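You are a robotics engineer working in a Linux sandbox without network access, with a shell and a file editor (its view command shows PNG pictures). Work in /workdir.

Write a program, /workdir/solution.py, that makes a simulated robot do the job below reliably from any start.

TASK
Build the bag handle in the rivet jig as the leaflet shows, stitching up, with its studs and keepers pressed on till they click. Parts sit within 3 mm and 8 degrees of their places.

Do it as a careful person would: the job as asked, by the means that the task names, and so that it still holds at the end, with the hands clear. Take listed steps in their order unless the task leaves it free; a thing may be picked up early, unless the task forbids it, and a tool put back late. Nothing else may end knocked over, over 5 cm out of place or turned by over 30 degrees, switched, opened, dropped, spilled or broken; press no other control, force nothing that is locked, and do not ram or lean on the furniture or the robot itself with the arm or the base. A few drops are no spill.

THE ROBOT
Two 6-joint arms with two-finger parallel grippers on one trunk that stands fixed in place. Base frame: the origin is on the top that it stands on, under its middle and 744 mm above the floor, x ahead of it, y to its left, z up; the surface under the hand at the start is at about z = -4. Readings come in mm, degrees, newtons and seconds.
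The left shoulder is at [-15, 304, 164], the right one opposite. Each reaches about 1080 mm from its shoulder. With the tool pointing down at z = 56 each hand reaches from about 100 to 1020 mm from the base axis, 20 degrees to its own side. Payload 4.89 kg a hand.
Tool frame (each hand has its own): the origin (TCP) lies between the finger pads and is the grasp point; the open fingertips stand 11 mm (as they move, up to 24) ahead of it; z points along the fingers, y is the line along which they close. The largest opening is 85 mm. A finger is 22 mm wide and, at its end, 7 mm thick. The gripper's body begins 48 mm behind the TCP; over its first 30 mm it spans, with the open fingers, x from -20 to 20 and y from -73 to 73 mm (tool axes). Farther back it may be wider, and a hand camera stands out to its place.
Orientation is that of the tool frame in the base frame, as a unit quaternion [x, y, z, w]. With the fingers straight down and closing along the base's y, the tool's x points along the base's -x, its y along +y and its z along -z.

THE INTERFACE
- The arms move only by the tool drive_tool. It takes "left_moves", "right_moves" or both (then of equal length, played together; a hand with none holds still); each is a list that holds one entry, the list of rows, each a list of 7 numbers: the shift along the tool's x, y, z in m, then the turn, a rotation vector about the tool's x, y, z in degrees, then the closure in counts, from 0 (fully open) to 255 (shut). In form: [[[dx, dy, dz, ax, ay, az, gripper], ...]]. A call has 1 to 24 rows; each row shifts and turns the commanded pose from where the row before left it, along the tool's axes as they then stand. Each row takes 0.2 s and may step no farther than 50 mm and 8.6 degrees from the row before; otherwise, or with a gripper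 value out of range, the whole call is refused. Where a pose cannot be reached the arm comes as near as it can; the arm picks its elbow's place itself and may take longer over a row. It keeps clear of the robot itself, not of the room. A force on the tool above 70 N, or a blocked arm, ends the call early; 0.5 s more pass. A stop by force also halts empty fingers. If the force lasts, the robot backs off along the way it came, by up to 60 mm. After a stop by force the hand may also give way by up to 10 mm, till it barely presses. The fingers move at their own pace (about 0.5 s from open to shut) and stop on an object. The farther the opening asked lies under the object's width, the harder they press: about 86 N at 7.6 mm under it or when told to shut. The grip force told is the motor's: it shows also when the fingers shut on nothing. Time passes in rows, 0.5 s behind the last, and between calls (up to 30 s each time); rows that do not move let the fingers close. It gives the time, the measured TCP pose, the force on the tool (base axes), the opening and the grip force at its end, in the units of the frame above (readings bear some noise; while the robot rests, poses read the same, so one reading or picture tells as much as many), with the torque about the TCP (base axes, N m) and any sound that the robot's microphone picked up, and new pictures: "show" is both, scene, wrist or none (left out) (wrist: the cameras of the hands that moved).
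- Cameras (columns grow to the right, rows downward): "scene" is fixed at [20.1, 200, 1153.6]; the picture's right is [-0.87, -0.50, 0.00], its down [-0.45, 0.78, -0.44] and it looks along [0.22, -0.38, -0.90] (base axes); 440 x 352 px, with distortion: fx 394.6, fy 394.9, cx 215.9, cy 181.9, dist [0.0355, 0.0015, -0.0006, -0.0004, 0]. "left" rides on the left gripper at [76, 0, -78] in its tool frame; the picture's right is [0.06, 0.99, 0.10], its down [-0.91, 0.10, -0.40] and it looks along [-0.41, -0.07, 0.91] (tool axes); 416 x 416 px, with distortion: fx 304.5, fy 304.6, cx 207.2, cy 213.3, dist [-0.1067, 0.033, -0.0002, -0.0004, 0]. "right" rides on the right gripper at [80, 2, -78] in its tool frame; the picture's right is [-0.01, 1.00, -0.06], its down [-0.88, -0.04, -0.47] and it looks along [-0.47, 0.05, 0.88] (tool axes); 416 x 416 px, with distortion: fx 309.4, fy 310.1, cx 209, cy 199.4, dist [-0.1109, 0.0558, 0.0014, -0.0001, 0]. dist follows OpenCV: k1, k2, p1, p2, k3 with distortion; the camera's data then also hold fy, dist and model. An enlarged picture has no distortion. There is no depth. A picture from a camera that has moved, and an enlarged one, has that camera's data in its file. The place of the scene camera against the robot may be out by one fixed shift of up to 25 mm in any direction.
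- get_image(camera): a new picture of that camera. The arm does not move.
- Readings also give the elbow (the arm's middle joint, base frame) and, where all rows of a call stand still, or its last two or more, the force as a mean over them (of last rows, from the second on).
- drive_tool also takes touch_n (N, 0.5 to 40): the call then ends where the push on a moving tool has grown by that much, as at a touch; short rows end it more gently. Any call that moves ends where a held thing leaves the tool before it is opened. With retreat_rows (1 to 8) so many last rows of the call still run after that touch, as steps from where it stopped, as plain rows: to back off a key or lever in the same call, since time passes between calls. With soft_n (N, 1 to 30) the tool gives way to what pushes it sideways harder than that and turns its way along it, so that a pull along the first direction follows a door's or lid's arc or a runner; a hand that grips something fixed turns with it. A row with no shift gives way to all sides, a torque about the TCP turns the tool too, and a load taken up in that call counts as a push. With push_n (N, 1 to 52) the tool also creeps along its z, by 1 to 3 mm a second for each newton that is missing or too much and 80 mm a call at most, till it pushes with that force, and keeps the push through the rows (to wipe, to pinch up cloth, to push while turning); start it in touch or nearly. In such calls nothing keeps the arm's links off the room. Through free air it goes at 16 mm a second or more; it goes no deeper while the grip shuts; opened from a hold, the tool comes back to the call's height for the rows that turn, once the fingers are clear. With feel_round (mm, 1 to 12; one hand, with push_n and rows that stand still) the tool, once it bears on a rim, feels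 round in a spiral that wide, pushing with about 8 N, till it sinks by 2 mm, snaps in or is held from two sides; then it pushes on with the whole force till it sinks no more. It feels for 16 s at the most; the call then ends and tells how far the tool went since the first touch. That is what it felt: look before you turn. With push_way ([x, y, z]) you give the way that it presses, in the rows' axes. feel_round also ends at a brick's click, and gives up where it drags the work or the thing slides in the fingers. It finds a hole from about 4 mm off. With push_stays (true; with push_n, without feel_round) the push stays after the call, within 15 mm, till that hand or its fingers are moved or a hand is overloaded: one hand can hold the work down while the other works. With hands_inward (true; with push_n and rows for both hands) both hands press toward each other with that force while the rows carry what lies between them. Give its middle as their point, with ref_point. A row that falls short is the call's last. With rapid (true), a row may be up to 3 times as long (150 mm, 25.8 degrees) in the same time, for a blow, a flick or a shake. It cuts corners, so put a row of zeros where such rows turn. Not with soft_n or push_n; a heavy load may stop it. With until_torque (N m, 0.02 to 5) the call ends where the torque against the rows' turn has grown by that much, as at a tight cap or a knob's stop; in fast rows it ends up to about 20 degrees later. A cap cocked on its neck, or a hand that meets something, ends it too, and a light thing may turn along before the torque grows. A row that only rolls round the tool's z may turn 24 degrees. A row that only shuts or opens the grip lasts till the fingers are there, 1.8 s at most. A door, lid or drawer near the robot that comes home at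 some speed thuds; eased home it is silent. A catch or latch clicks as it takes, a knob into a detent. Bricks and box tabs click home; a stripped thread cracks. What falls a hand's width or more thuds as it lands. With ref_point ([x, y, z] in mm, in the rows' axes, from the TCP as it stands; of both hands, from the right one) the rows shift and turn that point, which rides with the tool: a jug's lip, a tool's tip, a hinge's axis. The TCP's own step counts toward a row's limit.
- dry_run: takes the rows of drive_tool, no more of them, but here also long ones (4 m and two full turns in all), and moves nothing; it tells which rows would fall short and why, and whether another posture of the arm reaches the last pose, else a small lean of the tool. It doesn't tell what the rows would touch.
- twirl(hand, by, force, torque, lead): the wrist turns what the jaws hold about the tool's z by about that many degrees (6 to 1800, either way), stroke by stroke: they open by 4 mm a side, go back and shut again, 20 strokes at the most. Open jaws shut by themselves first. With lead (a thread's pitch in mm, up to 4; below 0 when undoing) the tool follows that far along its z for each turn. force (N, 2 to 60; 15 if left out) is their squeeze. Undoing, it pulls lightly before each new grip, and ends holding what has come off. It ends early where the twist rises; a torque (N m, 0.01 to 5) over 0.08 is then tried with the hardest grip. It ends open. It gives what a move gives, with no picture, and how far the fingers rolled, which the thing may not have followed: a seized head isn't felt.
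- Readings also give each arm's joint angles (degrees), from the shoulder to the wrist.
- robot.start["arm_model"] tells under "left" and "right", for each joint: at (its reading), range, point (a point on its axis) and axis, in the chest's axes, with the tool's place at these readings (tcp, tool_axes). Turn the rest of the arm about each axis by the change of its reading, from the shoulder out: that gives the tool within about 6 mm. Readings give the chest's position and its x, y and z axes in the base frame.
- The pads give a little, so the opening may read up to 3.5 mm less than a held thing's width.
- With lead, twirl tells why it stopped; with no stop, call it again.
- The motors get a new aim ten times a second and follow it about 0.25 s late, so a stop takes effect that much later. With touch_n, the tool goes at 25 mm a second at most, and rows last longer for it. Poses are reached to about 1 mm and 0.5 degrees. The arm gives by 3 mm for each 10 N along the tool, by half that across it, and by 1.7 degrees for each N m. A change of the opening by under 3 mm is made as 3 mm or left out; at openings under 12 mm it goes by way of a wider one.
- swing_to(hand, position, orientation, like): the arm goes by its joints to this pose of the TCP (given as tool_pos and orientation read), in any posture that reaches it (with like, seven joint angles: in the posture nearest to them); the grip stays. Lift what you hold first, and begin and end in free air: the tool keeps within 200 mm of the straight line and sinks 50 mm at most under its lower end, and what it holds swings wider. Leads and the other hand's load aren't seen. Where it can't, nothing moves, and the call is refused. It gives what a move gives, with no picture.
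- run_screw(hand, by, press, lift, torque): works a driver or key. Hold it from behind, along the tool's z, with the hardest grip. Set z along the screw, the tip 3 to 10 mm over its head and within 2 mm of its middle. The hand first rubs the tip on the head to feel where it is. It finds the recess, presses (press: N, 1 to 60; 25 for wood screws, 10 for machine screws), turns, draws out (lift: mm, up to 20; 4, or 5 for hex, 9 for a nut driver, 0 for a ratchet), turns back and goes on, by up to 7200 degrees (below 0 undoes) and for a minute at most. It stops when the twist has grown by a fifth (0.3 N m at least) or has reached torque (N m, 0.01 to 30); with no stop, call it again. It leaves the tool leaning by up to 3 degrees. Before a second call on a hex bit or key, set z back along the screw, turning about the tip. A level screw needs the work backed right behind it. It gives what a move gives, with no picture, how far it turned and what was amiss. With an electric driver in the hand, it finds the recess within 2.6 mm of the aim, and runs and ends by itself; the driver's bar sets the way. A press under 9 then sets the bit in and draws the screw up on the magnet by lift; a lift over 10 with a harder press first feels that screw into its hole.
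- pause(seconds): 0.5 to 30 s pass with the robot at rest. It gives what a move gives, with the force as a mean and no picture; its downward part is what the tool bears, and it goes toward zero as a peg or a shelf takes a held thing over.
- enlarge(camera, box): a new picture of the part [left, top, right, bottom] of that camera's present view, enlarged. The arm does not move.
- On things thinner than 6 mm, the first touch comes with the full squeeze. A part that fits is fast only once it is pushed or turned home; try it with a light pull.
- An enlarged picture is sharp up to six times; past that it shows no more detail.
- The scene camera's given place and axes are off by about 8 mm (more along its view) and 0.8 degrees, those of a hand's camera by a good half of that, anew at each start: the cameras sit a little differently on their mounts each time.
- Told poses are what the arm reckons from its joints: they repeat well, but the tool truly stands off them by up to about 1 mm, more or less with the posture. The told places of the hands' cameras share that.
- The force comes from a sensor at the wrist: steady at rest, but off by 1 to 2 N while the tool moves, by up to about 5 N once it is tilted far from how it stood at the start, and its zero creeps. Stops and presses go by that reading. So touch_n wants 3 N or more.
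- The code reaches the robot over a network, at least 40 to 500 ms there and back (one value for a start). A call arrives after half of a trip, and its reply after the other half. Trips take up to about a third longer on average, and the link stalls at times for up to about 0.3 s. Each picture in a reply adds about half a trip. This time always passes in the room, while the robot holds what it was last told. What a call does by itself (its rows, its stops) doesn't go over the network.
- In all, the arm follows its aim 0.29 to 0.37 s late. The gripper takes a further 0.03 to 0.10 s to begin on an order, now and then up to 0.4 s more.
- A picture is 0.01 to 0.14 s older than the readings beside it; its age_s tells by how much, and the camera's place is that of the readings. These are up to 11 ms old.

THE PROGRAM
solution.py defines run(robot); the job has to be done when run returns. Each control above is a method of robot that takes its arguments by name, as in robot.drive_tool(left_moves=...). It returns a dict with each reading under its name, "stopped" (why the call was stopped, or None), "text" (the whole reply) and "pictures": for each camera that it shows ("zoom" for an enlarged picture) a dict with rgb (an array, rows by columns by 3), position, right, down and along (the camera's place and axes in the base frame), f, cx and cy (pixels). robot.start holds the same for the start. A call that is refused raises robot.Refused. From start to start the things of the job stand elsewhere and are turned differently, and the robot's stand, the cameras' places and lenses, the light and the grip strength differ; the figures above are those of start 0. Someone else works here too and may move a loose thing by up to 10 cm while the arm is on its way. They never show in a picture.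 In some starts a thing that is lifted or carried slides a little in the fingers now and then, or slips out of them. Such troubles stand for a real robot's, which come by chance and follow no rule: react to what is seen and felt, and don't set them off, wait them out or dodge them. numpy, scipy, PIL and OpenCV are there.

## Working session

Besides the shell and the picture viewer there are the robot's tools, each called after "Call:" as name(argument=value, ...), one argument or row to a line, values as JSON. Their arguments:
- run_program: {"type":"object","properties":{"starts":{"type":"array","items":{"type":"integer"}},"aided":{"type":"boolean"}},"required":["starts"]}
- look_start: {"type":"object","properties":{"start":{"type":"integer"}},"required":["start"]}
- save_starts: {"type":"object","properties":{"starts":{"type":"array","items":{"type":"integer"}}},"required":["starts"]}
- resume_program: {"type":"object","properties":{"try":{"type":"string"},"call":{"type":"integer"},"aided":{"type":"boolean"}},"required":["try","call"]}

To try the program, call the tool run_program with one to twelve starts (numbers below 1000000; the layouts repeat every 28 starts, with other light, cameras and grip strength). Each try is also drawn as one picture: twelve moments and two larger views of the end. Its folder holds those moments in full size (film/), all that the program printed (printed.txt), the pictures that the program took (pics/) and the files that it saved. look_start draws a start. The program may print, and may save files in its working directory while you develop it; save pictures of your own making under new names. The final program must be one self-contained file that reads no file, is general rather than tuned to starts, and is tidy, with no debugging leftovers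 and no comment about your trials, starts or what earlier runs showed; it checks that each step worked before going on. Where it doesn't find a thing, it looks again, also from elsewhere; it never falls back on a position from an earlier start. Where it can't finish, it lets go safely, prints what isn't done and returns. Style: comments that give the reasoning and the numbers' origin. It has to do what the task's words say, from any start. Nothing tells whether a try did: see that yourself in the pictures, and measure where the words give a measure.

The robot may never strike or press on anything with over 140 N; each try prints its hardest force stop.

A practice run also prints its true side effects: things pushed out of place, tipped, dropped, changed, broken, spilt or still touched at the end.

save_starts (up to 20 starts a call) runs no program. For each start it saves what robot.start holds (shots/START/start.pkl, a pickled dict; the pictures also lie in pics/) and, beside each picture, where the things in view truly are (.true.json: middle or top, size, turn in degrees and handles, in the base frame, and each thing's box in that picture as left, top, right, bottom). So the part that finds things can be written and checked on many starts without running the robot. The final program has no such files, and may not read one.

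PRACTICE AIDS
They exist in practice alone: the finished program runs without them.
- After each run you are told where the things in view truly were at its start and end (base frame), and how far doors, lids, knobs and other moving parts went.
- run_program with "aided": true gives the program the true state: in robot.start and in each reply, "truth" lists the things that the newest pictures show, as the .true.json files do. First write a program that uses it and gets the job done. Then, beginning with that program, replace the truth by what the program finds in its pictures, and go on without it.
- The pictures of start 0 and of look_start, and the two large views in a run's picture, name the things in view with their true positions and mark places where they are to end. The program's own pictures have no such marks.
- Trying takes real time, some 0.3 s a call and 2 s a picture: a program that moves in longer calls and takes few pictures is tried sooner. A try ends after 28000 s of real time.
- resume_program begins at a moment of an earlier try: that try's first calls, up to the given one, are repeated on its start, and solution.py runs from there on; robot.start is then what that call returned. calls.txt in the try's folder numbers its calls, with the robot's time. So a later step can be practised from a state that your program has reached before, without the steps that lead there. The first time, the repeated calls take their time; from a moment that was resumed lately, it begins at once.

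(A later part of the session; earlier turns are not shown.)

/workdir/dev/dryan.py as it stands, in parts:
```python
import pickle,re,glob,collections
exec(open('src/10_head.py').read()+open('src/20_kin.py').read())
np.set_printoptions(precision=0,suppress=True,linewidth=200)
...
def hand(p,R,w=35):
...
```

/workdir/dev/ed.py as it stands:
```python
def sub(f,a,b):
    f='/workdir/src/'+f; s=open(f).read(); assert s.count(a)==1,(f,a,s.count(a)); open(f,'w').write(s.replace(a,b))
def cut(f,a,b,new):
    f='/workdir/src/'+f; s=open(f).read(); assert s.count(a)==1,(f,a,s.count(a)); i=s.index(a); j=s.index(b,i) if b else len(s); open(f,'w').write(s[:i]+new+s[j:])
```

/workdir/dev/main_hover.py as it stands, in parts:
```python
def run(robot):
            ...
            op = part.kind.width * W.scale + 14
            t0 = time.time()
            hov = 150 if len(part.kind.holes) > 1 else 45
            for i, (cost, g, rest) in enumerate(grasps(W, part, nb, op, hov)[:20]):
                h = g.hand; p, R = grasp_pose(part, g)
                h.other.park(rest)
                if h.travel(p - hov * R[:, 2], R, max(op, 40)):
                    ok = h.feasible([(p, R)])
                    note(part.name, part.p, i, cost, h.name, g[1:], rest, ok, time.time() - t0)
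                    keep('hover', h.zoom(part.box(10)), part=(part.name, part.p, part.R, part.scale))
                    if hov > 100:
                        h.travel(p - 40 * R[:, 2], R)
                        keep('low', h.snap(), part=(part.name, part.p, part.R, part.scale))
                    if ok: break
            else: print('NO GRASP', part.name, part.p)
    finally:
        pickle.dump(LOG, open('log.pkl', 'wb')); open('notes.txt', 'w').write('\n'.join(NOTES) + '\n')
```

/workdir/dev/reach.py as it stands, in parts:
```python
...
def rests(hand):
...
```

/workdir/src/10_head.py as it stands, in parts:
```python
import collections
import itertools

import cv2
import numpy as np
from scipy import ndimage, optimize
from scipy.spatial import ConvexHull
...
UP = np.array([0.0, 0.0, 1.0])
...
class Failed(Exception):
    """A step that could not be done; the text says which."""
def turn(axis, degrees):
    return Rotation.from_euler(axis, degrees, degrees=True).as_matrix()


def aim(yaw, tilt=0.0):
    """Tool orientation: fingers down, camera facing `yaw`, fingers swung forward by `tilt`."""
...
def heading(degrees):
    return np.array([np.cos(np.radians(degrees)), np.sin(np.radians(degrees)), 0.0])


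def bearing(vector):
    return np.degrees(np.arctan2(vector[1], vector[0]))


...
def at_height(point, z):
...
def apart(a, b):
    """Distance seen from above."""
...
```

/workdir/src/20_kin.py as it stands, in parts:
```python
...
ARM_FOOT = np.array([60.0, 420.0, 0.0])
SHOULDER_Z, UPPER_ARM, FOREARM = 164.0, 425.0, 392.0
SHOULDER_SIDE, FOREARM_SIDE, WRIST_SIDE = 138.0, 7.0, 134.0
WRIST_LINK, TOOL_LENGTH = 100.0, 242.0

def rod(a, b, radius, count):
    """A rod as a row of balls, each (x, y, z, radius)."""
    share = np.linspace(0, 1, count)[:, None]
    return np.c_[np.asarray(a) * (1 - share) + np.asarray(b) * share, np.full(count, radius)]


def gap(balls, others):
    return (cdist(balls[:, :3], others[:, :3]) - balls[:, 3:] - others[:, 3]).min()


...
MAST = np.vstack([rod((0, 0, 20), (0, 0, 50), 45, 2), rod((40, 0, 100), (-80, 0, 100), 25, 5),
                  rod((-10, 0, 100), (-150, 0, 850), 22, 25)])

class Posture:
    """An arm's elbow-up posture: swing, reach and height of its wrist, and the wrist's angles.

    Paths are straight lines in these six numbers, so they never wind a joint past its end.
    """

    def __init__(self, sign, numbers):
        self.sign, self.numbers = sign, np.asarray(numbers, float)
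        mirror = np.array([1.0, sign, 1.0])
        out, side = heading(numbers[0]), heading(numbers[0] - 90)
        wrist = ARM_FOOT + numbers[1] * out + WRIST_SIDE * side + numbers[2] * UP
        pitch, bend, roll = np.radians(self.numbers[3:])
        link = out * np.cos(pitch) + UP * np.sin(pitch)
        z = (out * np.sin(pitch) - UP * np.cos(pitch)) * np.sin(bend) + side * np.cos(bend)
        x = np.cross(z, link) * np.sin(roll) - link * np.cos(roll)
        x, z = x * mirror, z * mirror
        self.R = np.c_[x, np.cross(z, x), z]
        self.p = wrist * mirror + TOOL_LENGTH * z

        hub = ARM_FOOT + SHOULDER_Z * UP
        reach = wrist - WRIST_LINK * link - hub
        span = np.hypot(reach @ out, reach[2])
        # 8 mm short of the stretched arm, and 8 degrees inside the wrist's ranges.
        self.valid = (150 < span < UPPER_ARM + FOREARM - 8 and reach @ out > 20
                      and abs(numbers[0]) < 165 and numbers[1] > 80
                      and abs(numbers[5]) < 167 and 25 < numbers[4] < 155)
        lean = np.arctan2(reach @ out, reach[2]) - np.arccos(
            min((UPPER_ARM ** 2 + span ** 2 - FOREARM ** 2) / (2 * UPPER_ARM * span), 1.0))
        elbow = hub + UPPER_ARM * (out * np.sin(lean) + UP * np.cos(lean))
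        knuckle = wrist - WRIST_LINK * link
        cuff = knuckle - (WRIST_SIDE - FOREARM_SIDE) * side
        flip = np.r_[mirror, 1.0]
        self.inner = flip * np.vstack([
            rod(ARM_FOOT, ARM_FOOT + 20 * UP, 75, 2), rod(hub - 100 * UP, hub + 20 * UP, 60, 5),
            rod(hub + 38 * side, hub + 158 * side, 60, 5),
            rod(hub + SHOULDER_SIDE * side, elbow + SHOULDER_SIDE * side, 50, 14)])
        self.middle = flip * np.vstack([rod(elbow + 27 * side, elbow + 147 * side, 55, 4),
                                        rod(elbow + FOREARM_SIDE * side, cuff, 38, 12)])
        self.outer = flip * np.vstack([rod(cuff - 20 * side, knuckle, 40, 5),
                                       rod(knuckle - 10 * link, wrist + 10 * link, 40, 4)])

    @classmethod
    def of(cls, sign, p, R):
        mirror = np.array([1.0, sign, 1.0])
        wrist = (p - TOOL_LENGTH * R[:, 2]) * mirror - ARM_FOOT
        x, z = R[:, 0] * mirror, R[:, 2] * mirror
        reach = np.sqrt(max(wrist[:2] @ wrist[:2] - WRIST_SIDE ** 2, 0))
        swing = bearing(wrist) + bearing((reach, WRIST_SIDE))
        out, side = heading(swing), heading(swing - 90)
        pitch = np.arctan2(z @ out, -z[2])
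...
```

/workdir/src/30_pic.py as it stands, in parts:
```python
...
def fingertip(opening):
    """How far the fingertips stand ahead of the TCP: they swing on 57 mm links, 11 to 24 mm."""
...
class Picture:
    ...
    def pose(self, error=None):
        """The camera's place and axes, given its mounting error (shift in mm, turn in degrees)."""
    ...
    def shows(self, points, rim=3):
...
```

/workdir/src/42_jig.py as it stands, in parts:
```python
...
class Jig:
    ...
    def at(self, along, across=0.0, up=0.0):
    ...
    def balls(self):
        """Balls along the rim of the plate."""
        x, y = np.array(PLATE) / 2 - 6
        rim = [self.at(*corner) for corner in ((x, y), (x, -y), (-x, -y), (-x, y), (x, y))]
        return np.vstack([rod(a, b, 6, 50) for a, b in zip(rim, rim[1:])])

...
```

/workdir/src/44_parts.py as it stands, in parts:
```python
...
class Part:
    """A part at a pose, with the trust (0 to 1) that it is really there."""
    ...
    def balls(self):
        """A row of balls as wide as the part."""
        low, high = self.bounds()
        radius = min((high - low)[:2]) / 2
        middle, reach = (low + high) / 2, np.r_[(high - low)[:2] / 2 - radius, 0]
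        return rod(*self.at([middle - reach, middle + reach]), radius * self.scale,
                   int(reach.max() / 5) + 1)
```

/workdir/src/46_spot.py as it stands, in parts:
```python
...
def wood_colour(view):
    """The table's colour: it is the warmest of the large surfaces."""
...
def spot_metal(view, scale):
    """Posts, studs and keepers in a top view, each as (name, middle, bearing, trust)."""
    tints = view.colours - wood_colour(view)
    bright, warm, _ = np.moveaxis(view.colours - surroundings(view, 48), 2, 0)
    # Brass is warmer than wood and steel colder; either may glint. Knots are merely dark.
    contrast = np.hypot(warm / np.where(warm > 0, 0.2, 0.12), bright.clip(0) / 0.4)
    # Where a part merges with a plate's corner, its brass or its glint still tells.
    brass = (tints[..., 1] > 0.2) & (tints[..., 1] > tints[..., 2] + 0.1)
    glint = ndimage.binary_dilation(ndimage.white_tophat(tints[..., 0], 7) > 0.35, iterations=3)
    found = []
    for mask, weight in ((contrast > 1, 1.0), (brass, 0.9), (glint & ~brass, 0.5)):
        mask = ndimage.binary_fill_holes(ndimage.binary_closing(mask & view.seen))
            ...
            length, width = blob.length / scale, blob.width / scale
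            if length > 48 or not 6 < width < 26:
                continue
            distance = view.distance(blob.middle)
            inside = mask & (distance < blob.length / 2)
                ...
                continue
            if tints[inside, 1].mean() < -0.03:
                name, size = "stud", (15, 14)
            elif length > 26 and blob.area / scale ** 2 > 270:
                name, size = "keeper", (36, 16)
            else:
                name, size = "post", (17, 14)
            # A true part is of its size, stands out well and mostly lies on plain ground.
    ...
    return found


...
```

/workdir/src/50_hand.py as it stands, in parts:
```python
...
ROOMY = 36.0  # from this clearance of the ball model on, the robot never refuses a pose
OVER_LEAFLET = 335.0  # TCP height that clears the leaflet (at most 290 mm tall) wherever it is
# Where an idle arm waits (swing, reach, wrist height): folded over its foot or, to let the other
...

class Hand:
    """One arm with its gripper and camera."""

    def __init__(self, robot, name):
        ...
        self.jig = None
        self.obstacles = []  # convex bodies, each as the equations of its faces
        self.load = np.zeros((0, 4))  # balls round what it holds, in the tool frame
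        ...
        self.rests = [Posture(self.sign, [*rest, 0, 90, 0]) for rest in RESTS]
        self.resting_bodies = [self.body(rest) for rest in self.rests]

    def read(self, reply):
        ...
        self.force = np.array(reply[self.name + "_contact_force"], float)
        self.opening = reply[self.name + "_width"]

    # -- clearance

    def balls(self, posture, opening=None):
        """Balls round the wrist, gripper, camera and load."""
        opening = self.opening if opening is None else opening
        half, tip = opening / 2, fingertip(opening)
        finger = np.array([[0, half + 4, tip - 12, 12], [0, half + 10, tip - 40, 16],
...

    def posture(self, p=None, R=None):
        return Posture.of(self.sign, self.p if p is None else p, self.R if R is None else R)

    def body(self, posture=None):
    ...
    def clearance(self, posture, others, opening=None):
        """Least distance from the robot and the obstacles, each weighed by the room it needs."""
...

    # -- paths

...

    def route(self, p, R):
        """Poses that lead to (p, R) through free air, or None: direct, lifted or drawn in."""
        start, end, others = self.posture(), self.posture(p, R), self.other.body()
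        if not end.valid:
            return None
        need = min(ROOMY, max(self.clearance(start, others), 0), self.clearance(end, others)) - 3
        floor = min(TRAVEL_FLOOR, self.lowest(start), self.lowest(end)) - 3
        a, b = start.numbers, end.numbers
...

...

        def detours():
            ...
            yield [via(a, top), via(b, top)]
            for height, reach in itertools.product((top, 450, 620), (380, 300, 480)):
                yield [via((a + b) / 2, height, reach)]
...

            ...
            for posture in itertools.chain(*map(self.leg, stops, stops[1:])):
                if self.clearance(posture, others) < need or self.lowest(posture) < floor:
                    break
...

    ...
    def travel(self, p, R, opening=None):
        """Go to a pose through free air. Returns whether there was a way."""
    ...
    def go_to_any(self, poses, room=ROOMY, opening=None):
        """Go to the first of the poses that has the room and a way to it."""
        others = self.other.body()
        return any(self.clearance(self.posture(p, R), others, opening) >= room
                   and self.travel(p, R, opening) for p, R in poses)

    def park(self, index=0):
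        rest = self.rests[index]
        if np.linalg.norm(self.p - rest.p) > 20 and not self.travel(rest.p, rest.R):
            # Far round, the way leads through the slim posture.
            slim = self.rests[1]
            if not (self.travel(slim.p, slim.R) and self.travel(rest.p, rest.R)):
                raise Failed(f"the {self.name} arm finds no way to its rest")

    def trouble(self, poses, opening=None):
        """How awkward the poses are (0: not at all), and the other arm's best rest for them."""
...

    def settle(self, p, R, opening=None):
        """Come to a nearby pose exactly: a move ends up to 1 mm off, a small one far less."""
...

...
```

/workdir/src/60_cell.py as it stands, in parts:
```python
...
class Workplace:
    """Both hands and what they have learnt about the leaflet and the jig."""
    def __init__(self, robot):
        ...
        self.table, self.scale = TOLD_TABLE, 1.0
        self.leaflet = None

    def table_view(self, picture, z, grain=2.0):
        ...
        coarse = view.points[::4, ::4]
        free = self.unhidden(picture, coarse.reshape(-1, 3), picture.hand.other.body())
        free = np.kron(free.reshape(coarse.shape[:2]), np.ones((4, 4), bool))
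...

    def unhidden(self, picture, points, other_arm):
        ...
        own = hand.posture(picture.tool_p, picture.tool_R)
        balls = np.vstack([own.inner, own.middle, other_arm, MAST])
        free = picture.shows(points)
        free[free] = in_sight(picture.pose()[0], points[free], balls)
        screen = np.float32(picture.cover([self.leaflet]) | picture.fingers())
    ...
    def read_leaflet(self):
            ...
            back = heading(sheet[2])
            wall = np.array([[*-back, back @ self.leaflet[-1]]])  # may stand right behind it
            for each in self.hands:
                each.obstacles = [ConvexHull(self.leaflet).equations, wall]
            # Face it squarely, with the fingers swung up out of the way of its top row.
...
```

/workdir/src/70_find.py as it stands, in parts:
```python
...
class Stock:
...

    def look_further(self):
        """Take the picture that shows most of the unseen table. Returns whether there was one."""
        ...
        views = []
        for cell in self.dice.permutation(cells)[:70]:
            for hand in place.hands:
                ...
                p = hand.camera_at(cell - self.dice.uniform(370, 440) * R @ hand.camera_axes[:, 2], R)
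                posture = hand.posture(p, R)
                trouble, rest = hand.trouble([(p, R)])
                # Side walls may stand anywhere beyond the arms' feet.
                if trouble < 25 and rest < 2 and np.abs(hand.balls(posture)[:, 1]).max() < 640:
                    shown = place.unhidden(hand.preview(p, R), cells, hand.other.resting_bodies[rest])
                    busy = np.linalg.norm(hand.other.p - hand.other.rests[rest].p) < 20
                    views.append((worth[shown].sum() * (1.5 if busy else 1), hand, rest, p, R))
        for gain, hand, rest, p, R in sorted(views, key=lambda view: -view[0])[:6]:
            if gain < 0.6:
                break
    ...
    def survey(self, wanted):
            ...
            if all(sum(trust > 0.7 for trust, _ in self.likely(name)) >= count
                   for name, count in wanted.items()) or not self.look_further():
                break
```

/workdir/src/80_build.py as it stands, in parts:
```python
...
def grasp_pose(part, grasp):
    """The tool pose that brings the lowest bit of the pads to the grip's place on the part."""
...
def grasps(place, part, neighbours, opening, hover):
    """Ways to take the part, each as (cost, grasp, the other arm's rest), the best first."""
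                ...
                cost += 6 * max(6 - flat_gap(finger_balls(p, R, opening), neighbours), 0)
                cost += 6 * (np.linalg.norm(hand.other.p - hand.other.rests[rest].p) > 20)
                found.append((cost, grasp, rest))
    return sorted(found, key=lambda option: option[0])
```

```bash
cd /workdir && cut -c1-260 runs/013_start26/notes.txt
```

```text
shade {3: np.float32(0.3987097), 5: np.float32(0.7586734)}
leaflet [445.45 -91.8    0.8  443.92] 0.97 ('beige', 'black')
plate Blob(middle=array([182.72, -15.94,   2.  ]), length=398.36083984375, width=81.56170654296875, yaw=np.float64(86.50536346435547), area=20812.0, whole=True)
calib left 9 27 [ 2.02  0.12  6.62  0.4  -0.49 -0.09] [181.76 -18.49  18.68  86.46   0.98] 0.98 miss 0.08 0.16 r 6.99
calib right 9 27 [ 2.43  4.66  2.54  0.15 -0.17  0.18] [181.17 -18.23  18.57  86.55   0.98] 0.98 miss 0.14 0.3 r 6.98
view left [493.36 156.4  283.15] 262 891
view left [305.65 480.42 292.45] 119 744
view right [ 256.25 -526.92  290.61] 88 594
view right [ 457.42 -409.07  317.96] 95 487
view right [148.83  73.62 302.79] 46 439
view right [ 316.62 -434.67  285.93] 21 423
view left [490.32 452.42 301.26] 19 350
view left [181.66 590.14 257.57] 15 310
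view left [508.09 116.29 266.42] 13 301
view left [ 22.59 -48.87 292.18] 7 297
view right [ 446.7  -592.25  294.04] 9 253
view left [ 550.51 -157.65  266.87] 8 233
view right [ -81.23 -598.84  299.06] 9 204
travel off right stopped in row 14 (right hand): the force on the tool passed its limit at 87 N (the readings are from after the stop); the commanded pose is now the measured one [-684.79 -836.53   18.58]
travel off right stopped in row 3 (right hand): the force on the tool passed its limit at 95 N (the readings are from after the stop); the commanded pose is now the measured one [-649.52 -443.34   37.68]
travel off right stopped in row 4 (right hand): the force on the tool passed its limit at 79 N (the readings are from after the stop); the commanded pose is now the measured one [-571.17 -459.48   11.74]
travel off right stopped in row 3 (right hand): the force on the tool passed its limit at 88 N (the readings are from after the stop); the commanded pose is now the measured one [-698.23 -353.74   75.92]
travel off right stopped in row 3 (right hand): the force on the tool passed its limit at 108 N (the readings are from after the stop); the commanded pose is now the measured one [-563.25 -475.79   -4.12]
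travel off right stopped in row 4 (right hand): the force on the tool passed its limit at 77 N (the readings are from after the stop); the commanded pose is now the measured one [-462.42 -337.66  -18.6 ]
view left [ 552.84 -325.12  315.12] 5 200
survey 92.39 233.7
post [(0.97, 177, -539), (0.95, 326, -231), (0.95, 227, -479), (0.95, 29, -152), (0.74, 194, -360), (0.65, 340, -15), (0.19, 298, 199), (0.18, 319, 243), (0.17, 264, -269), (0.16, 353, 314), (0.16, 234, 268), (0.15, 284, 364), (0.15, 280, 328), (0.14, 326, 254
beige [(0.94, 289, 276)]
black [(0.7, 657, -457), (0.6, 220, 246), (0.5, 278, 638), (0.28, 678, -99), (0.23, 583, 615)]
core [(0.97, 308, 332), (0.26, 211, -334)]
tab [(0.94, 204, -298), (0.92, 267, -295), (0.21, 327, 326), (0.11, 262, 361)]
stud [(0.99, 264, 100), (0.99, 303, -411), (0.96, 306, -93), (0.96, 272, -78), (0.35, 590, 679), (0.32, 67, -328), (0.3, 81, -317), (0.29, 65, 2), (0.29, 417, 680), (0.28, 444, 111), (0.28, 65, 57), (0.27, 451, 629), (0.26, 158, -497), (0.23, 8, 398), (0.21, 2
keeper [(0.88, 48, -211), (0.72, 339, -17), (0.64, 27, -154), (0.39, 159, -358), (0.38, 328, -229), (0.2, 173, 309), (0.19, 359, 275), (0.18, 252, -284), (0.17, 241, 384), (0.17, 160, 321), (0.17, 392, 239), (0.16, 404, 227), (0.16, 281, -330), (0.13, 260, 321
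post [ 177.46 -539.37   -0.98] 0 27.95 right ((0, 9), 140, 16) 0 True 12.1
post [ 326.99 -231.58   -0.98] 0 2.53 right ((0, 9), 240, 0) 0 True 2.48
post [ 227.99 -479.08   -0.98] 2 18.3 right ((0, 9), 180, 16) 0 True 7.39
post [  29.06 -152.54   -0.98] 0 2.35 right ((0, 9), 300, 0) 0 True 2.65
post [ 194.89 -360.83   -0.98] 0 21.1 left ((0, 9), 240, 0) 4 True 8.55
```

View /workdir/runs/013_start26/film.png

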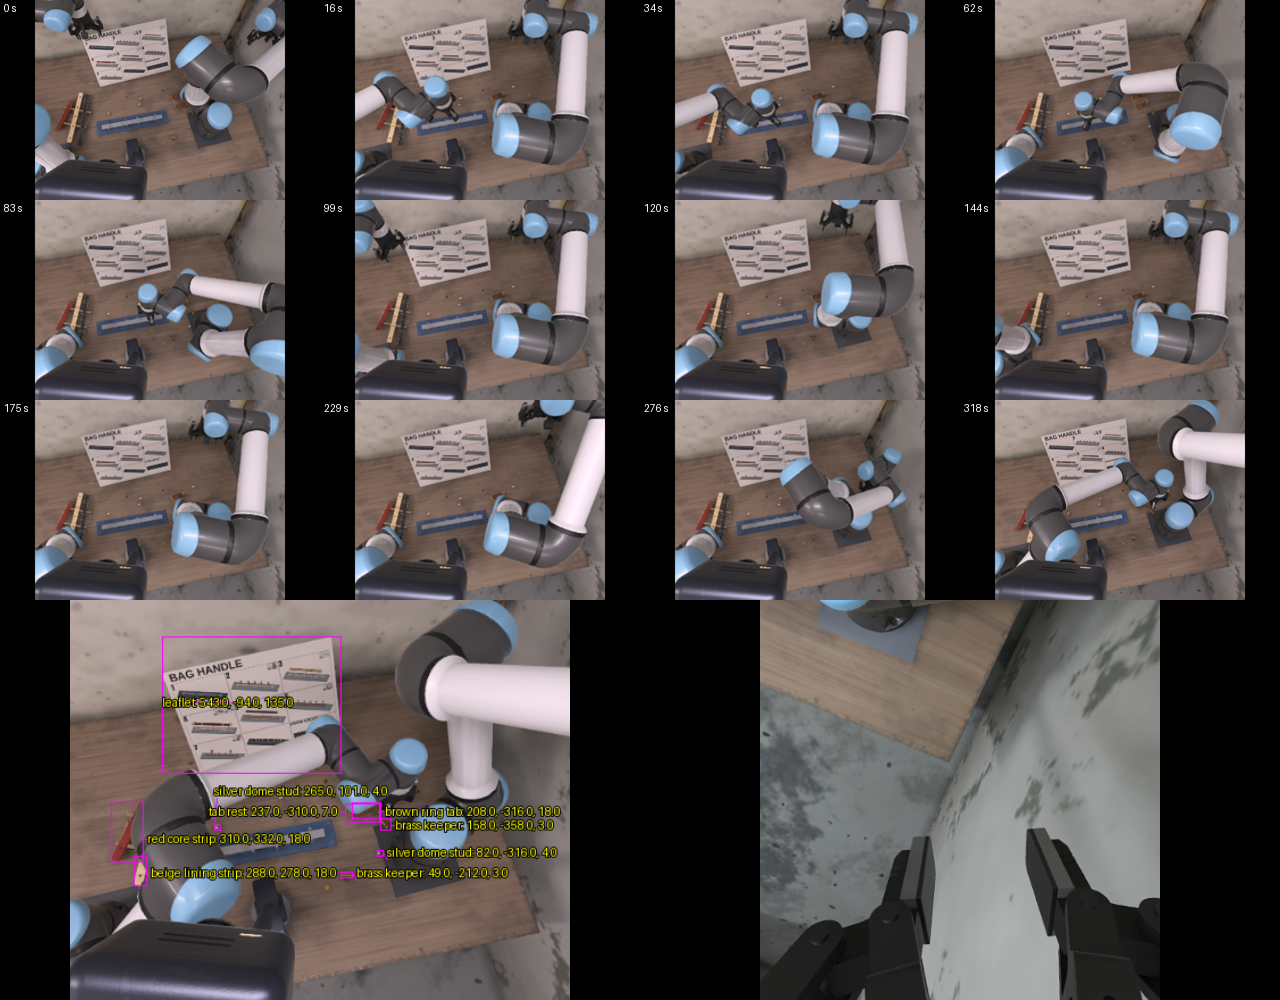

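```bash
cd /workdir && python3 - <<'E'
exec(open('/workdir/dev/ed.py').read())
sub('10_head.py','import itertools\n','import functools\nimport itertools\nimport math\n')
sub('10_head.py','from scipy import ndimage, optimize','from scipy import linalg, ndimage, optimize')
sub('10_head.py','''    return Rotation.from_euler(axis, degrees, degrees=True).as_matrix()''','''    return cv2.Rodrigues(np.eye(3)["xyz".index(axis)] * math.radians(degrees))[0]''')
sub('10_head.py','np.array([np.cos(np.radians(degrees)), np.sin(np.radians(degrees)), 0.0])','np.array([math.cos(math.radians(degrees)), math.sin(math.radians(degrees)), 0.0])')
sub('10_head.py','np.degrees(np.arctan2(vector[1], vector[0]))','math.degrees(math.atan2(vector[1], vector[0]))')
cut('20_kin.py','def rod(','def gap(','''@functools.lru_cache
def shares(counts):
    return linalg.block_diag(*(np.linspace((1, 0), (0, 1), count) for count in counts))


def rods(*specs):
    """Rods (one end, other end, radius, count) as rows of balls, each (x, y, z, radius)."""
    ends = np.array([(*end, spec[2]) for spec in specs for end in spec[:2]], float)
    return shares(tuple(spec[3] for spec in specs)) @ ends


''')
cut('20_kin.py','MAST = ','class Posture','''MAST = rods(((0, 0, 20), (0, 0, 50), 45, 2), ((40, 0, 100), (-80, 0, 100), 25, 5),
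            ((-10, 0, 100), (-150, 0, 850), 22, 25))


''')
cut('20_kin.py','    def __init__(self, sign, numbers)','    @classmethod','''    def __init__(self, sign, numbers):
        self.numbers = np.asarray(numbers, float)
        swing, reach, height, pitch, bend, roll = map(float, numbers)
        out, side = heading(swing), heading(swing - 90)
        wrist = ARM_FOOT + reach * out + WRIST_SIDE * side + height * UP
        axes = aim(swing, pitch) @ turn("x", 90 - bend)
        link = -axes[:, 0]
        mirror = np.array([1.0, sign, 1.0, 1.0])
        self.R = axes @ turn("z", -roll) * np.outer(mirror[:3], mirror[:3])
        self.p = wrist * mirror[:3] + TOOL_LENGTH * self.R[:, 2]

        hub, knuckle = ARM_FOOT + SHOULDER_Z * UP, wrist - WRIST_LINK * link
        ahead, above = (knuckle - hub) @ out, knuckle[2] - SHOULDER_Z
        span = math.hypot(ahead, above)
        # 8 mm short of the stretched arm, and some degrees inside the joints' ranges.
        self.valid = (150 < span < UPPER_ARM + FOREARM - 8 and ahead > 20 and reach > 80
                      and abs(swing) < 165 and abs(roll) < 167 and 25 < bend < 155)
        lean = math.atan2(ahead, above) - math.acos(
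            min((UPPER_ARM ** 2 + span ** 2 - FOREARM ** 2) / (2 * UPPER_ARM * span), 1.0))
        elbow = hub + UPPER_ARM * (out * math.sin(lean) + UP * math.cos(lean))
        cuff = knuckle - (WRIST_SIDE - FOREARM_SIDE) * side
        self.inner = mirror * rods(
            (ARM_FOOT, ARM_FOOT + 20 * UP, 75, 2), (hub - 100 * UP, hub + 20 * UP, 60, 5),
            (hub + 38 * side, hub + 158 * side, 60, 5),
            (hub + SHOULDER_SIDE * side, elbow + SHOULDER_SIDE * side, 50, 14))
        self.middle = mirror * rods((elbow + 27 * side, elbow + 147 * side, 55, 4),
                                    (elbow + FOREARM_SIDE * side, cuff, 38, 12))
        self.outer = mirror * rods((cuff - 20 * side, knuckle, 40, 5),
                                   (knuckle - 10 * link, wrist + 10 * link, 40, 4))

''')
sub('42_jig.py','np.vstack([rod(a, b, 6, 50) for a, b in zip(rim, rim[1:])])','rods(*((a, b, 6, 50) for a, b in zip(rim, rim[1:])))')
cut('44_parts.py','        return rod(*self','',"""        return rods((*self.at([middle - reach, middle + reach]), radius * self.scale,
                     int(reach.max() / 5) + 1))


""")
cut('50_hand.py','''        opening = self.opening if opening is None else opening
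        half''','    def posture','''        tool = np.vstack([gripper_balls(round(opening or self.opening)), self.load])
        tool[:, :3] = tool[:, :3] @ posture.R.T + posture.p
        return np.vstack([tool, posture.outer])

''')
sub('50_hand.py','class Hand:','''@functools.lru_cache
def gripper_balls(opening):
    """The gripper's body (first seven balls), fingers, cable plug and camera, in the tool frame."""
    half, tip = opening / 2, fingertip(opening)
    finger = np.array([[0, half + 4, tip - 12, 12], [0, half + 10, tip - 40, 16],
                       [0, 38 + half / 3, -55, 22]])
    return np.vstack([rods(((0, 0, -250), (0, 0, -85), 40, 7)), finger, finger * (1, -1, 1, 1),
                      [[-35, 0, -88, 20], [80, 0, -85, 24]]])


class Hand:''')
sub('50_hand.py','''        self.obstacles = []  # convex bodies, each as the equations of its faces''','''        # Convex bodies, each as the equations of its faces.
        self.obstacles = [np.array([[0, -self.sign, 0, SIDE_WALL]])]''')
sub('50_hand.py','ROOMY = ','SIDE_WALL = 765.0  # no camera watches the sides, so the arms keep over the table\nROOMY = ')
sub('50_hand.py','(380, 300, 480)):','(380, 300, 480)):') 
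sub('50_hand.py','''            for height, reach in itertools.product((top, 450, 620), (380, 300, 480)):''','''            for height, reach in [*itertools.product((top, 450, 620), (380, 300, 480)), (800, 200)]:''')
sub('60_cell.py','each.obstacles = [','each.obstacles[1:] = [')
sub('60_cell.py','''            wall = np.array([[*-back, back @ self.leaflet[-1]]])  # may''','''            self.wall = np.array([*-back, back @ self.leaflet[-1]])  # may''')
sub('60_cell.py','equations, wall]','equations, self.wall[None]]')
sub('60_cell.py','self.leaflet = None','self.leaflet = self.wall = None')
sub('60_cell.py','        free = picture.shows(points)\n','        free = picture.shows(points) & (points @ self.wall[:3] + self.wall[3] > 15)\n')
sub('46_spot.py','''            if tints[inside, 1].mean() < -0.03:
                name, size = "stud", (15, 14)
            elif length > 26 and blob.area / scale ** 2 > 270:
                name, size = "keeper", (36, 16)
            else:
                name, size = "post", (17, 14)''','''            lean = apart(camera, blob.middle) / camera[2]  # seen aslant, a part looks longer
            if tints[inside, 1].mean() < -0.03:
                name, size = "stud", (14 + 4 * lean, 14)
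            elif length > 26 and blob.area / scale ** 2 > 270 + 180 * lean:
                name, size = "keeper", (34 + 6 * lean, 14 + 6 * lean)
            else:
                name, size = "post", (14 + 10 * lean, 14)''')
sub('46_spot.py','''    tints = view.colours - wood_colour(view)
''','''    tints, camera = view.colours - wood_colour(view), view.picture.pose()[0]
''')
cut('50_hand.py','''            # Far round, the way''','    def trouble','''            raise Failed(f"the {self.name} arm finds no way to its rest")

''')
sub('70_find.py','def look_further(self):','def look_further(self, least_gain):')
sub('70_find.py','if gain < 0.6:','if gain < least_gain:')
sub('70_find.py','self.look_further():','self.look_further(15):')
sub('70_find.py','for cell in self.dice.permutation(cells)[:70]:','for cell in self.dice.choice(cells, 90, p=worth / worth.sum()):')
sub('70_find.py','''                posture = hand.posture(p, R)
''','')
sub('70_find.py','''                # Side walls may stand anywhere beyond the arms' feet.
                if trouble < 25 and rest < 2 and np.abs(hand.balls(posture)[:, 1]).max() < 640:''','''                if trouble < 20 and rest < 2 and p[0] > 100 and abs(p[1]) < 600:''')
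E
cat > dev/t1.py <<'E'
exec(open('/workdir/dev/common.py').read())
class R0: pass
rb=R0(); rb.start=pickle.load(open('shots/0/start.pkl','rb'))
W=Workplace(rb)
rng=np.random.default_rng(0); worst=0
for i in range(200):
    for sg in (1,-1):
        p=rng.uniform((150,-500,0),(600,500,300)); R=aim(rng.uniform(-180,180),rng.uniform(-40,40)); q=Posture.of(sg,p,R)
        if q.valid: worst=max(worst,np.abs(q.p-p).max(),np.abs(q.R-R).max())
print(worst)
h=W.right; t0=time.time()
for i in range(200): h.trouble([(np.array([300,-100,30.]),aim(0))]*2,30)
print((time.time()-t0)/200)
W.left.p,W.left.R=np.array([195,-361,77.]),aim(240)
h.p,h.R=h.rests[4].p,h.rests[4].R
for i in range(4): 
    t0=time.time(); r=h.route(h.rests[i].p,h.rests[i].R); print(i,r and len(r),time.time()-t0,h.clearance(h.rests[i],W.left.body()))
E
python3 dev/t1.py
```

```text
2.8421709430404007e-13
0.0005194294452667236
0 None 0.10379862785339355 -24.932226269988682
1 None 0.06635260581970215 14.22314325985873
2 13 0.0025255680084228516 -81.34038540060584
3 6 0.0014941692352294922 -37.92367669945814
```

```bash
cd /workdir && python3 - <<'E'
exec(open('/workdir/dev/ed.py').read())
cut('50_hand.py','    def park(','    def settle','''    def park(self, rest=None):
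        """Go to a rest; if the other hand is in the way, that one withdraws first."""
        rest, home = rest or self.rests[0], self.other.rests[0]
        if np.linalg.norm(self.p - rest.p) < 20 or self.go_to_any([(rest.p, rest.R)]):
            return
        if not (self.other.travel(home.p, home.R) and self.travel(rest.p, rest.R)):
            raise Failed(f"the {self.name} arm finds no way to its rest")

    def trouble(self, poses, opening=None):
        """How awkward the poses are (0: not at all), and where the other arm had best be."""
        postures = [self.posture(p, R) for p, R in poses]
        own = min(self.clearance(posture, None, opening) for posture in postures)
        if own < TIGHT:
            return np.inf, None
        body, options = np.vstack([self.body(posture, opening) for posture in postures]), []
        for bother, rest in zip((0, 5, 12, 13, 14, 15), [self.other.now, *self.other.rests]):
            room = min(own, gap(body, rest.body))
            options.append((bother + 2 * max(ROOMY + 4 - room, 0) if room >= TIGHT else np.inf, rest))
            if room >= min(own, ROOMY + 4):
                break
        cost, rest = min(options, key=lambda option: option[0])
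        # Keep the wrist's last joint near its middle, and spare it needless turning.
        roll, present = postures[0].numbers[5], self.now.numbers[5]
        return cost + abs(roll - present) / 40 + abs(roll) / 60 + max(abs(roll) - 150, 0), rest

''')
cut('50_hand.py','    def posture(','    # -- paths','''    def posture(self, p, R):
        return Posture.of(self.sign, p, R)

    def body(self, posture, opening=None):
        return np.vstack([posture.inner, posture.middle, self.balls(posture, opening)])

    def clearance(self, posture, other, opening=None):
        """Least distance from itself, the obstacles and the other arm (in a posture, if given)."""
        if not posture.valid:
            return -np.inf
        hand = self.balls(posture, opening)
        arm = np.vstack([hand, posture.middle])
        # The mast and the obstacles are drawn generously, so they need less room.
        gaps = [gap(hand, posture.inner), gap(hand[7:-9], posture.middle), gap(arm, MAST) + 20]
        for faces in self.obstacles:
            outside = (arm[:, :3] @ faces[:, :3].T + faces[:, 3]).max(1)
            gaps.append((outside - arm[:, 3]).min() + 10)
        if other:
            gaps.append(gap(np.vstack([arm, posture.inner]), other.body))
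        return min(gaps)

''')
sub('50_hand.py','''        start, end, others = self.posture(), self.posture(p, R), self.other.body()
        if not end.valid:
            return None
        need = min(ROOMY, max(self.clearance(start, others), 0), self.clearance(end, others)) - 3
''','''        start, end, other = self.now, self.posture(p, R), self.other.now
        if self.clearance(end, other) < TIGHT:
            return None
        need = min(ROOMY, max(self.clearance(start, other), 0), self.clearance(end, other)) - 3
''')
sub('50_hand.py','self.clearance(posture, others) < need','self.clearance(posture, other) < need')
sub('50_hand.py','''        others = self.other.body()
        return any(self.clearance(self.posture(p, R), others, opening)''','''        return any(self.clearance(self.posture(p, R), self.other.now, opening)''')
sub('50_hand.py','''        self.resting_bodies = [self.body(rest) for rest in self.rests]
''','''        for rest in self.rests:
            rest.body = self.body(rest)
''')
sub('50_hand.py','''        self.opening = reply[self.name + "_width"]
''','''        self.opening = reply[self.name + "_width"]
        self.now = self.posture(self.p, self.R)
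        self.now.body = self.body(self.now)
''')
sub('50_hand.py','OVER_LEAFLET = ','TIGHT = 8.0  # and below this one a pose is not even asked for\nOVER_LEAFLET = ')
sub('60_cell.py','picture.hand.other.body())','picture.hand.other.now)')
sub('60_cell.py','other_arm, MAST','other_arm.body, MAST')
sub('70_find.py','''                if trouble < 20 and rest < 2 and''','''                if trouble < 20 and''')
sub('70_find.py','''                trouble, rest = hand.trouble([(p, R)])
                if trouble < 20 and p[0]''','''                rest = hand.other.rests[0]
                if hand.clearance(hand.posture(p, R), rest) > ROOMY and p[0]''')
sub('70_find.py','hand.other.resting_bodies[rest])','rest)')
sub('70_find.py','hand.other.rests[rest].p) < 20','rest.p) < 20')
sub('70_find.py','hand.other.body())','hand.other.now)')
sub('80_build.py','''                cost += 6 * (np.linalg.norm(hand.other.p - hand.other.rests[rest].p) > 20)
''','')
E
sed -i 's/g\[1:\], rest, ok/g[1:], rest.numbers[:3], ok/' dev/main_hover.py; grep -n "\.body()\|posture()" src/*.py; dev/mk.sh dev/main_hover.py
```

```text
(no output)
```

Call:
run_program(
  starts=[26,7,11],
)

```text
start 26: the program ran to its end; ended at 245 s after 190 calls; force stops 0; side effects: none; picture: runs/014_start26/film.png
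truly, at the start (base frame, mm): beige lining strip middle [288.0, 278.0, 18.0], turned 160.0 degrees; red core strip middle [310.0, 332.0, 18.0], turned -33.0 degrees; stitched black top strip middle [262.0, 236.0, 18.0], turned 164.0 degrees; brown ring tab middle [208.0, -316.0, 18.0], turned -85.0 degrees; brown ring tab middle [267.0, -311.0, 18.0], turned -85.0 degrees; brass keeper middle [158.0, -358.0, 3.0], turned -73.0 degrees; brass keeper middle [49.0, -212.0, 3.0], turned -12.0 degrees; silver dome stud middle [265.0, 101.0, 4.0], turned 110.0 degrees; silver dome stud middle [82.0, -316.0, 4.0], turned 86.0 degrees; leaflet middle [543.0, -94.0, 135.0], turned -89.0 degrees
truly, at the end (base frame, mm): beige lining strip middle [288.0, 278.0, 18.0], turned 160.0 degrees; red core strip middle [310.0, 332.0, 18.0], turned -33.0 degrees; stitched black top strip middle [262.0, 236.0, 18.0], turned 164.0 degrees; brown ring tab middle [208.0, -316.0, 18.0], turned -85.0 degrees; brown ring tab middle [267.0, -311.0, 18.0], turned -85.0 degrees; brass keeper middle [158.0, -358.0, 3.0], turned -73.0 degrees; brass keeper middle [49.0, -212.0, 3.0], turned -12.0 degrees; silver dome stud middle [82.0, -316.0, 4.0], turned 86.0 degrees; tab rest middle [237.0, -310.0, 7.0], turned -85.0 degrees
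NO GRASP post [ 228.5  -479.2    -0.99]
NO GRASP keeper [ 158.9  -358.9    -0.99]

start 7: the program ran to its end; ended at 321 s after 193 calls; force stops 0; side effects: none; picture: runs/014_start7/film.png
truly, at the start (base frame, mm): beige lining strip middle [264.0, 261.0, 11.0], turned 173.0 degrees; red core strip middle [274.0, 380.0, 11.0], turned -21.0 degrees; stitched black top strip middle [266.0, 316.0, 11.0], turned 176.0 degrees; brown ring tab middle [266.0, -263.0, 11.0], turned -103.0 degrees; brown ring tab middle [327.0, -277.0, 11.0], turned -103.0 degrees; brass rivet post middle [128.0, -111.0, 2.0], turned 14.0 degrees; brass rivet post middle [409.0, 81.0, 2.0], turned 103.0 degrees; brass rivet post middle [358.0, 29.0, 2.0], turned 106.0 degrees; brass rivet post middle [435.0, -150.0, 2.0], turned 120.0 degrees; brass rivet post middle [190.0, -22.0, 2.0], turned -101.0 degrees; brass keeper middle [151.0, -333.0, -2.0], turned 83.0 degrees; brass keeper middle [482.0, -343.0, -2.0], turned -137.0 degrees; silver dome stud middle [402.0, -314.0, -1.0], turned 22.0 degrees; silver dome stud middle [372.0, -64.0, -1.0], turned 70.0 degrees; silver dome stud middle [369.0, -153.0, -1.0], turned 157.0 degrees; silver dome stud middle [196.0, -102.0, -1.0], turned 105.0 degrees
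truly, at the end (base frame, mm): beige lining strip middle [264.0, 261.0, 11.0], turned 173.0 degrees; red core strip middle [274.0, 380.0, 11.0], turned -21.0 degrees; stitched black top strip middle [266.0, 316.0, 11.0], turned 176.0 degrees; brown ring tab middle [266.0, -263.0, 11.0], turned -103.0 degrees; brown ring tab middle [327.0, -277.0, 11.0], turned -103.0 degrees; brass rivet post middle [128.0, -111.0, 2.0], turned 14.0 degrees; brass rivet post middle [409.0, 81.0, 2.0], turned 103.0 degrees; brass rivet post middle [358.0, 29.0, 2.0], turned 106.0 degrees; brass rivet post middle [435.0, -150.0, 2.0], turned 120.0 degrees; brass rivet post middle [190.0, -22.0, 2.0], turned -101.0 degrees; brass keeper middle [151.0, -333.0, -2.0], turned 83.0 degrees; brass keeper middle [482.0, -343.0, -2.0], turned -137.0 degrees; silver dome stud middle [402.0, -314.0, -1.0], turned 22.0 degrees; silver dome stud middle [372.0, -64.0, -1.0], turned 70.0 degrees; silver dome stud middle [369.0, -153.0, -1.0], turned 157.0 degrees; silver dome stud middle [196.0, -102.0, -1.0], turned 105.0 degrees

start 11: the program crashed; ended at 7 s after 4 calls; force stops 0; side effects: none; picture: runs/014_start11/film.png
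truly, at the start (base frame, mm): beige lining strip middle [244.0, 264.0, 15.0], turned 163.0 degrees; red core strip middle [291.0, 384.0, 15.0], turned 139.0 degrees; stitched black top strip middle [267.0, 321.0, 15.0], turned -22.0 degrees; brown ring tab middle [186.0, -417.0, 16.0], turned -92.0 degrees; brown ring tab middle [249.0, -433.0, 16.0], turned -94.0 degrees; brass rivet post middle [359.0, -242.0, 6.0], turned -162.0 degrees; brass rivet post middle [343.0, -120.0, 6.0], turned 164.0 degrees; brass rivet post middle [424.0, -112.0, 6.0], turned 51.0 degrees; brass rivet post middle [177.0, -13.0, 6.0], turned -125.0 degrees; brass keeper middle [380.0, -322.0, 2.0], turned 71.0 degrees; brass keeper middle [443.0, -451.0, 2.0], turned 151.0 degrees; silver dome stud middle [370.0, -163.0, 3.0], turned -95.0 degrees; silver dome stud middle [342.0, -38.0, 3.0], turned -76.0 degrees; silver dome stud middle [197.0, -318.0, 3.0], turned 68.0 degrees; silver dome stud middle [204.0, -34.0, 3.0], turned -172.0 degrees; leaflet middle [613.0, -159.0, 135.0], turned -103.0 degrees
truly, at the end (base frame, mm): beige lining strip middle [244.0, 264.0, 15.0], turned 163.0 degrees; red core strip middle [291.0, 384.0, 15.0], turned 139.0 degrees; stitched black top strip middle [267.0, 321.0, 15.0], turned -22.0 degrees; brown ring tab middle [186.0, -417.0, 16.0], turned -92.0 degrees; brown ring tab middle [249.0, -433.0, 16.0], turned -94.0 degrees; brass rivet post middle [359.0, -242.0, 6.0], turned -162.0 degrees; brass rivet post middle [343.0, -120.0, 6.0], turned 164.0 degrees; brass rivet post middle [424.0, -112.0, 6.0], turned 51.0 degrees; brass rivet post middle [177.0, -13.0, 6.0], turned -125.0 degrees; brass keeper middle [443.0, -451.0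, 2.0], turned 151.0 degrees; silver dome stud middle [370.0, -163.0, 3.0], turned -95.0 degrees; silver dome stud middle [342.0, -38.0, 3.0], turned -76.0 degrees; silver dome stud middle [197.0, -318.0, 3.0], turned 68.0 degrees; silver dome stud middle [204.0, -34.0, 3.0], turned -172.0 degrees; leather rest middle [267.0, 321.0, 5.0], turned -112.0 degrees
Traceback (most recent call last):
  File "solution.py", line 1187, in run
    W.read_leaflet(); rough = W.find_jig()
    ~~~~~~~~~~~~~~^^
  File "solution.py", line 977, in read_leaflet
    self.right.park()
    ~~~~~~~~~~~~~~~^^
  File "solution.py", line 860, in park
    raise Failed(f"the {self.name} arm finds no way to its rest")
<run_path>.Failed: the right arm finds no way to its rest
```

```bash
cd /workdir; for s in 26 7 11; do tail -n +6 runs/014_start$s/notes.txt | grep -v '^view' | cut -c1-170; done
```

```text
survey 32.42 111.3
post [(1.0, 228, -479), (1.0, 340, -17), (0.99, 326, -229), (0.56, 30, -157), (0.55, 175, -543), (0.33, 47, -207), (0.31, 238, 280), (0.28, 324, 253), (0.25, 263, 328), (
beige [(0.91, 291, 277)]
black [(0.65, 260, 235)]
core [(0.97, 309, 331), (0.25, 266, -302), (0.23, 201, -241)]
tab [(0.98, 264, -292), (0.92, 207, -298), (0.12, 267, 363), (0.11, 369, 294)]
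stud [(0.99, 306, -93), (0.98, 262, 101), (0.97, 273, -77), (0.95, 304, -411), (0.5, 82, -315), (0.42, 623, -707), (0.35, 510, 679), (0.3, 162, -503), (0.3, 153, 505), (0
keeper [(0.9, 49, -213), (0.47, 158, -358)]
post [ 228.5  -479.2    -0.99] 4 22.67 left ((0, 9), 260, 8) [  0. 200. 800.] False 6.04
post [ 228.5  -479.2    -0.99] 6 29.26 left ((0, 9), 80, -8) [  0. 200. 800.] False 12.87
post [340.36 -17.93  -0.99] 0 2.56 left ((0, 9), 100, 0) [  0.76 198.02 799.69] True 1.72
post [ 326.86 -229.43   -0.99] 0 0.35 right ((0, 9), 20, 0) [-42.37 501.45 317.6 ] True 2.31
post [  30.88 -157.07   -0.99] 0 0.36 right ((0, 9), 80, 0) [-42.37 501.45 317.6 ] True 1.7
post [ 175.7  -543.32   -0.99] 0 22.26 right ((0, 9), 140, 16) [-42.37 501.45 317.6 ] True 5.93
beige [291.69 277.43  17.6 ] 0 4.23 left ((0, -0.5), 180, 0) [ 76.52 211.41 309.07] True 2.54
black [260.16 235.68  17.6 ] 0 0.38 left ((0, -0.5), 180, 0) [ 76.52 211.41 309.07] True 0.99
core [309.69 331.43  17.6 ] 0 1.72 left ((0, -0.5), 180, 0) [ 76.52 211.41 309.07] True 1.13
tab [ 264.98 -292.44   15.64] 0 4.73 right ((-9, -0.5), 0, 0) [ 10.97 227.87 322.9 ] True 3.44
tab [ 207.98 -298.44   15.64] 0 17.75 left ((-9, -0.5), 0, 0) [155. 200. 800.] True 5.64
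stud [306.5  -93.7   -0.99] 0 0.26 left ((0, 2), 300, 0) [153.97 200.14 800.  ] True 1.08
stud [262.75 101.61  -0.99] 0 0.21 left ((0, 2), 320, 0) [153.97 200.14 800.  ] True 1.02
stud [273.09 -77.46  -0.99] 0 0.23 left ((0, 2), 300, 0) [153.97 200.14 800.  ] True 1.03
stud [ 304.25 -411.7    -0.99] 0 0.39 left ((0, 2), 300, 0) [153.97 200.14 800.  ] True 1.27
stud [  82.25 -315.7    -0.99] 0 56.85 left ((0, 2), 260, 16) [153.97 200.14 800.  ] True 4.22
keeper [  49.13 -213.27   -0.99] 0 3.33 left ((0, 3), 180, 0) [153.97 200.14 800.  ] True 1.89
survey 38.75 153.0
post [(0.99, 357, 28), (0.98, 408, 80), (0.96, 129, -112), (0.96, 191, -23), (0.93, 437, -150), (0.41, 221, 250), (0.39, 459, 657), (0.38, 307, -289), (0.35, 143, 312), (
beige [(0.97, 266, 259)]
black [(0.6, 300, 312), (0.46, 263, 232)]
core [(0.65, 273, 375), (0.21, 271, -309)]
tab [(0.5, 266, -242), (0.42, 333, -263), (0.15, 209, 404), (0.12, 277, 379), (0.12, 331, 355)]
stud [(0.97, 195, -102), (0.97, 401, -313), (0.96, 369, -153), (0.93, 395, -372), (0.82, 372, -64), (0.57, 109, -386), (0.54, 483, 658), (0.39, 160, -214), (0.38, 151, -4
keeper [(0.96, 481, -344), (0.47, 151, -334), (0.37, 337, -249), (0.24, 349, 347), (0.24, 252, -283), (0.17, 386, 250), (0.14, 232, 372), (0.12, 320, 259), (0.12, 135, 28
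post [357.49  28.36  -5.31] 0 0.08 right ((0, 9), 40, 0) [-47.59 751.19 540.69] True 4.4
post [408.14  80.34  -5.31] 0 0.05 right ((0, 9), 40, 0) [-47.59 751.19 540.69] True 1.37
post [ 129.12 -112.4    -5.31] 0 0.39 right ((0, 9), 60, 0) [-47.59 751.19 540.69] True 2.29
post [191.74 -23.39  -5.31] 0 0.14 right ((0, 9), 60, 0) [-47.59 751.19 540.69] True 1.4
post [ 437.47 -150.52   -5.31] 0 2.31 left ((0, 9), 200, 0) [-52.86 395.35 315.  ] True 1.8
beige [266.11 259.42  13.38] 0 2.9 left ((0, -0.5), 180, 0) [-52.86 395.35 315.  ] True 3.83
black [300.53 312.2   13.38] 0 0.41 left ((0, -0.5), 180, 0) [-52.86 395.35 315.  ] True 1.32
core [273.53 375.2   13.38] 0 15.66 right ((0, -0.5), 0, 0) [  0. 200. 800.] True 5.01
tab [ 266.5  -242.91   11.41] 0 3.53 right ((-9, -0.5), 180, 0) [  0.29 196.95 798.6 ] True 2.57
tab [ 333.04 -263.16   11.41] 0 3.22 right ((-9, -0.5), 180, 0) [  0.29 196.95 798.6 ] True 1.25
stud [ 195.49 -102.14   -5.31] 0 0.06 left ((0, 2), 300, 0) [ -6.15 290.99 321.4 ] True 2.48
stud [ 401.85 -313.64   -5.31] 0 1.35 right ((0, 2), 60, 0) [-61.01 524.12 308.4 ] True 1.43
stud [ 369.22 -153.52   -5.31] 0 0.38 left ((0, 2), 320, 0) [  4.73 332.48 307.7 ] True 1.88
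stud [ 395.92 -372.99   -5.31] 0 1.16 right ((0, 2), 40, 0) [-49.73 637.76 307.9 ] True 1.24
stud [372.49 -64.64  -5.31] 0 0.22 left ((0, 2), 320, 0) [ 15.12 310.22 308.29] True 1.22
keeper [ 481.79 -344.12   -5.31] 0 0.93 right ((0, 3), 180, 0) [-43.63 559.98 307.8 ] True 1.26
keeper [ 151.64 -334.11   -5.31] 1 61.76 left ((0, 3), 0, 8) [120. 200. 800.] False 11.31
keeper [ 151.64 -334.11   -5.31] 2 65.78 left ((0, 3), 0, 16) [120. 200. 800.] False 12.96
keeper [ 151.64 -334.11   -5.31] 3 73.57 left ((0, 3), 0, 24) [120. 200. 800.] True 14.61
```

```bash
cd /workdir && cat > dev/t1.py <<'E'
exec(open('/workdir/dev/common.py').read())
class R0: pass
for s in range(46):
    rb=R0(); rb.start=pickle.load(open(f'shots/{s}/start.pkl','rb'))
    W=Workplace(rb)
    for h in W.hands:
        h.p=at_height(h.p,max(335,h.p[2])); h.now=h.posture(h.p,h.R); h.now.body=h.body(h.now)
    h=W.right; r=h.route(h.rests[0].p,h.rests[0].R)
    if not r or not W.left.now.valid: print(s,W.left.p,W.left.now.valid,h.p,h.now.valid,h.clearance(h.now,W.left.now),h.clearance(h.rests[0],W.left.now))
rb.start=pickle.load(open(f'shots/26/start.pkl','rb'))
W=Workplace(rb)
for h in W.hands: h.now=h.rests[0]; h.p,h.R=h.now.p,h.now.R
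for n,p,y,op in (('post',(228,-479,-1),0,20),('keeper',(158,-358,-1),-73,45)):
    part=Part(n,np.array(p,float),turn('z',y),.98)
    for c,g,rest in grasps(W,part,np.array([[0,0,0,0.]]),op,45)[:8]:
        p,R=grasp_pose(part,g); g.hand.other.now=rest
        print(n,round(c),g.hand.name,g[1:],rest.numbers[:3],round(g.hand.clearance(g.hand.posture(p,R),rest,op)),round(g.hand.clearance(g.hand.posture(p-45*R[:,2],R),rest)),bool(g.hand.route(p-45*R[:,2],R)))
E
python3 dev/t1.py
```

```text
11 [469.8 -66.9 335. ] True [ 318.8 -781.9  348. ] True -81.06666666666672 140.923630955096
16 [471.6 -51.8 335. ] True [ 286.6 -764.1  335. ] True -63.37656767029716 140.923630955096
17 [622.  -45.2 335. ] True [ 305.3 -779.1  338.7] True -78.15634833095498 140.923630955096
18 [561.3  -8.7 335. ] True [ 308.4 -781.   335. ] True -80.1665623334377 140.923630955096
19 [465.5 -93.7 335. ] True [ 292.1 -767.7  335. ] True -66.86645233376203 140.923630955096
27 [472.8 -35.2 335. ] True [ 244.6 -780.5  335. ] True -79.66666666666652 140.923630955096
44 [386.5 -37.5 340.3] True [ 305.2 -778.2  335. ] True -77.36666666666667 140.923630955096
post 10 left ((0, 9), 240, 8) [ 25. 300. 577.] 42 49 False
post 11 left ((0, 9), 220, 8) [ 25. 300. 577.] 53 42 False
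post 13 left ((0, 9), 40, -8) [ 25. 300. 577.] 53 42 False
post 13 left ((0, 9), 60, -8) [ 25. 300. 577.] 42 49 False
post 20 left ((0, 9), 280, 8) [  0. 200. 800.] 46 44 True
post 21 left ((0, 9), 260, 8) [  0. 200. 800.] 51 43 True
post 26 left ((0, 9), 80, -8) [  0. 200. 800.] 51 43 True
post 29 left ((0, 9), 300, 8) [  0. 200. 800.] 40 36 True
```

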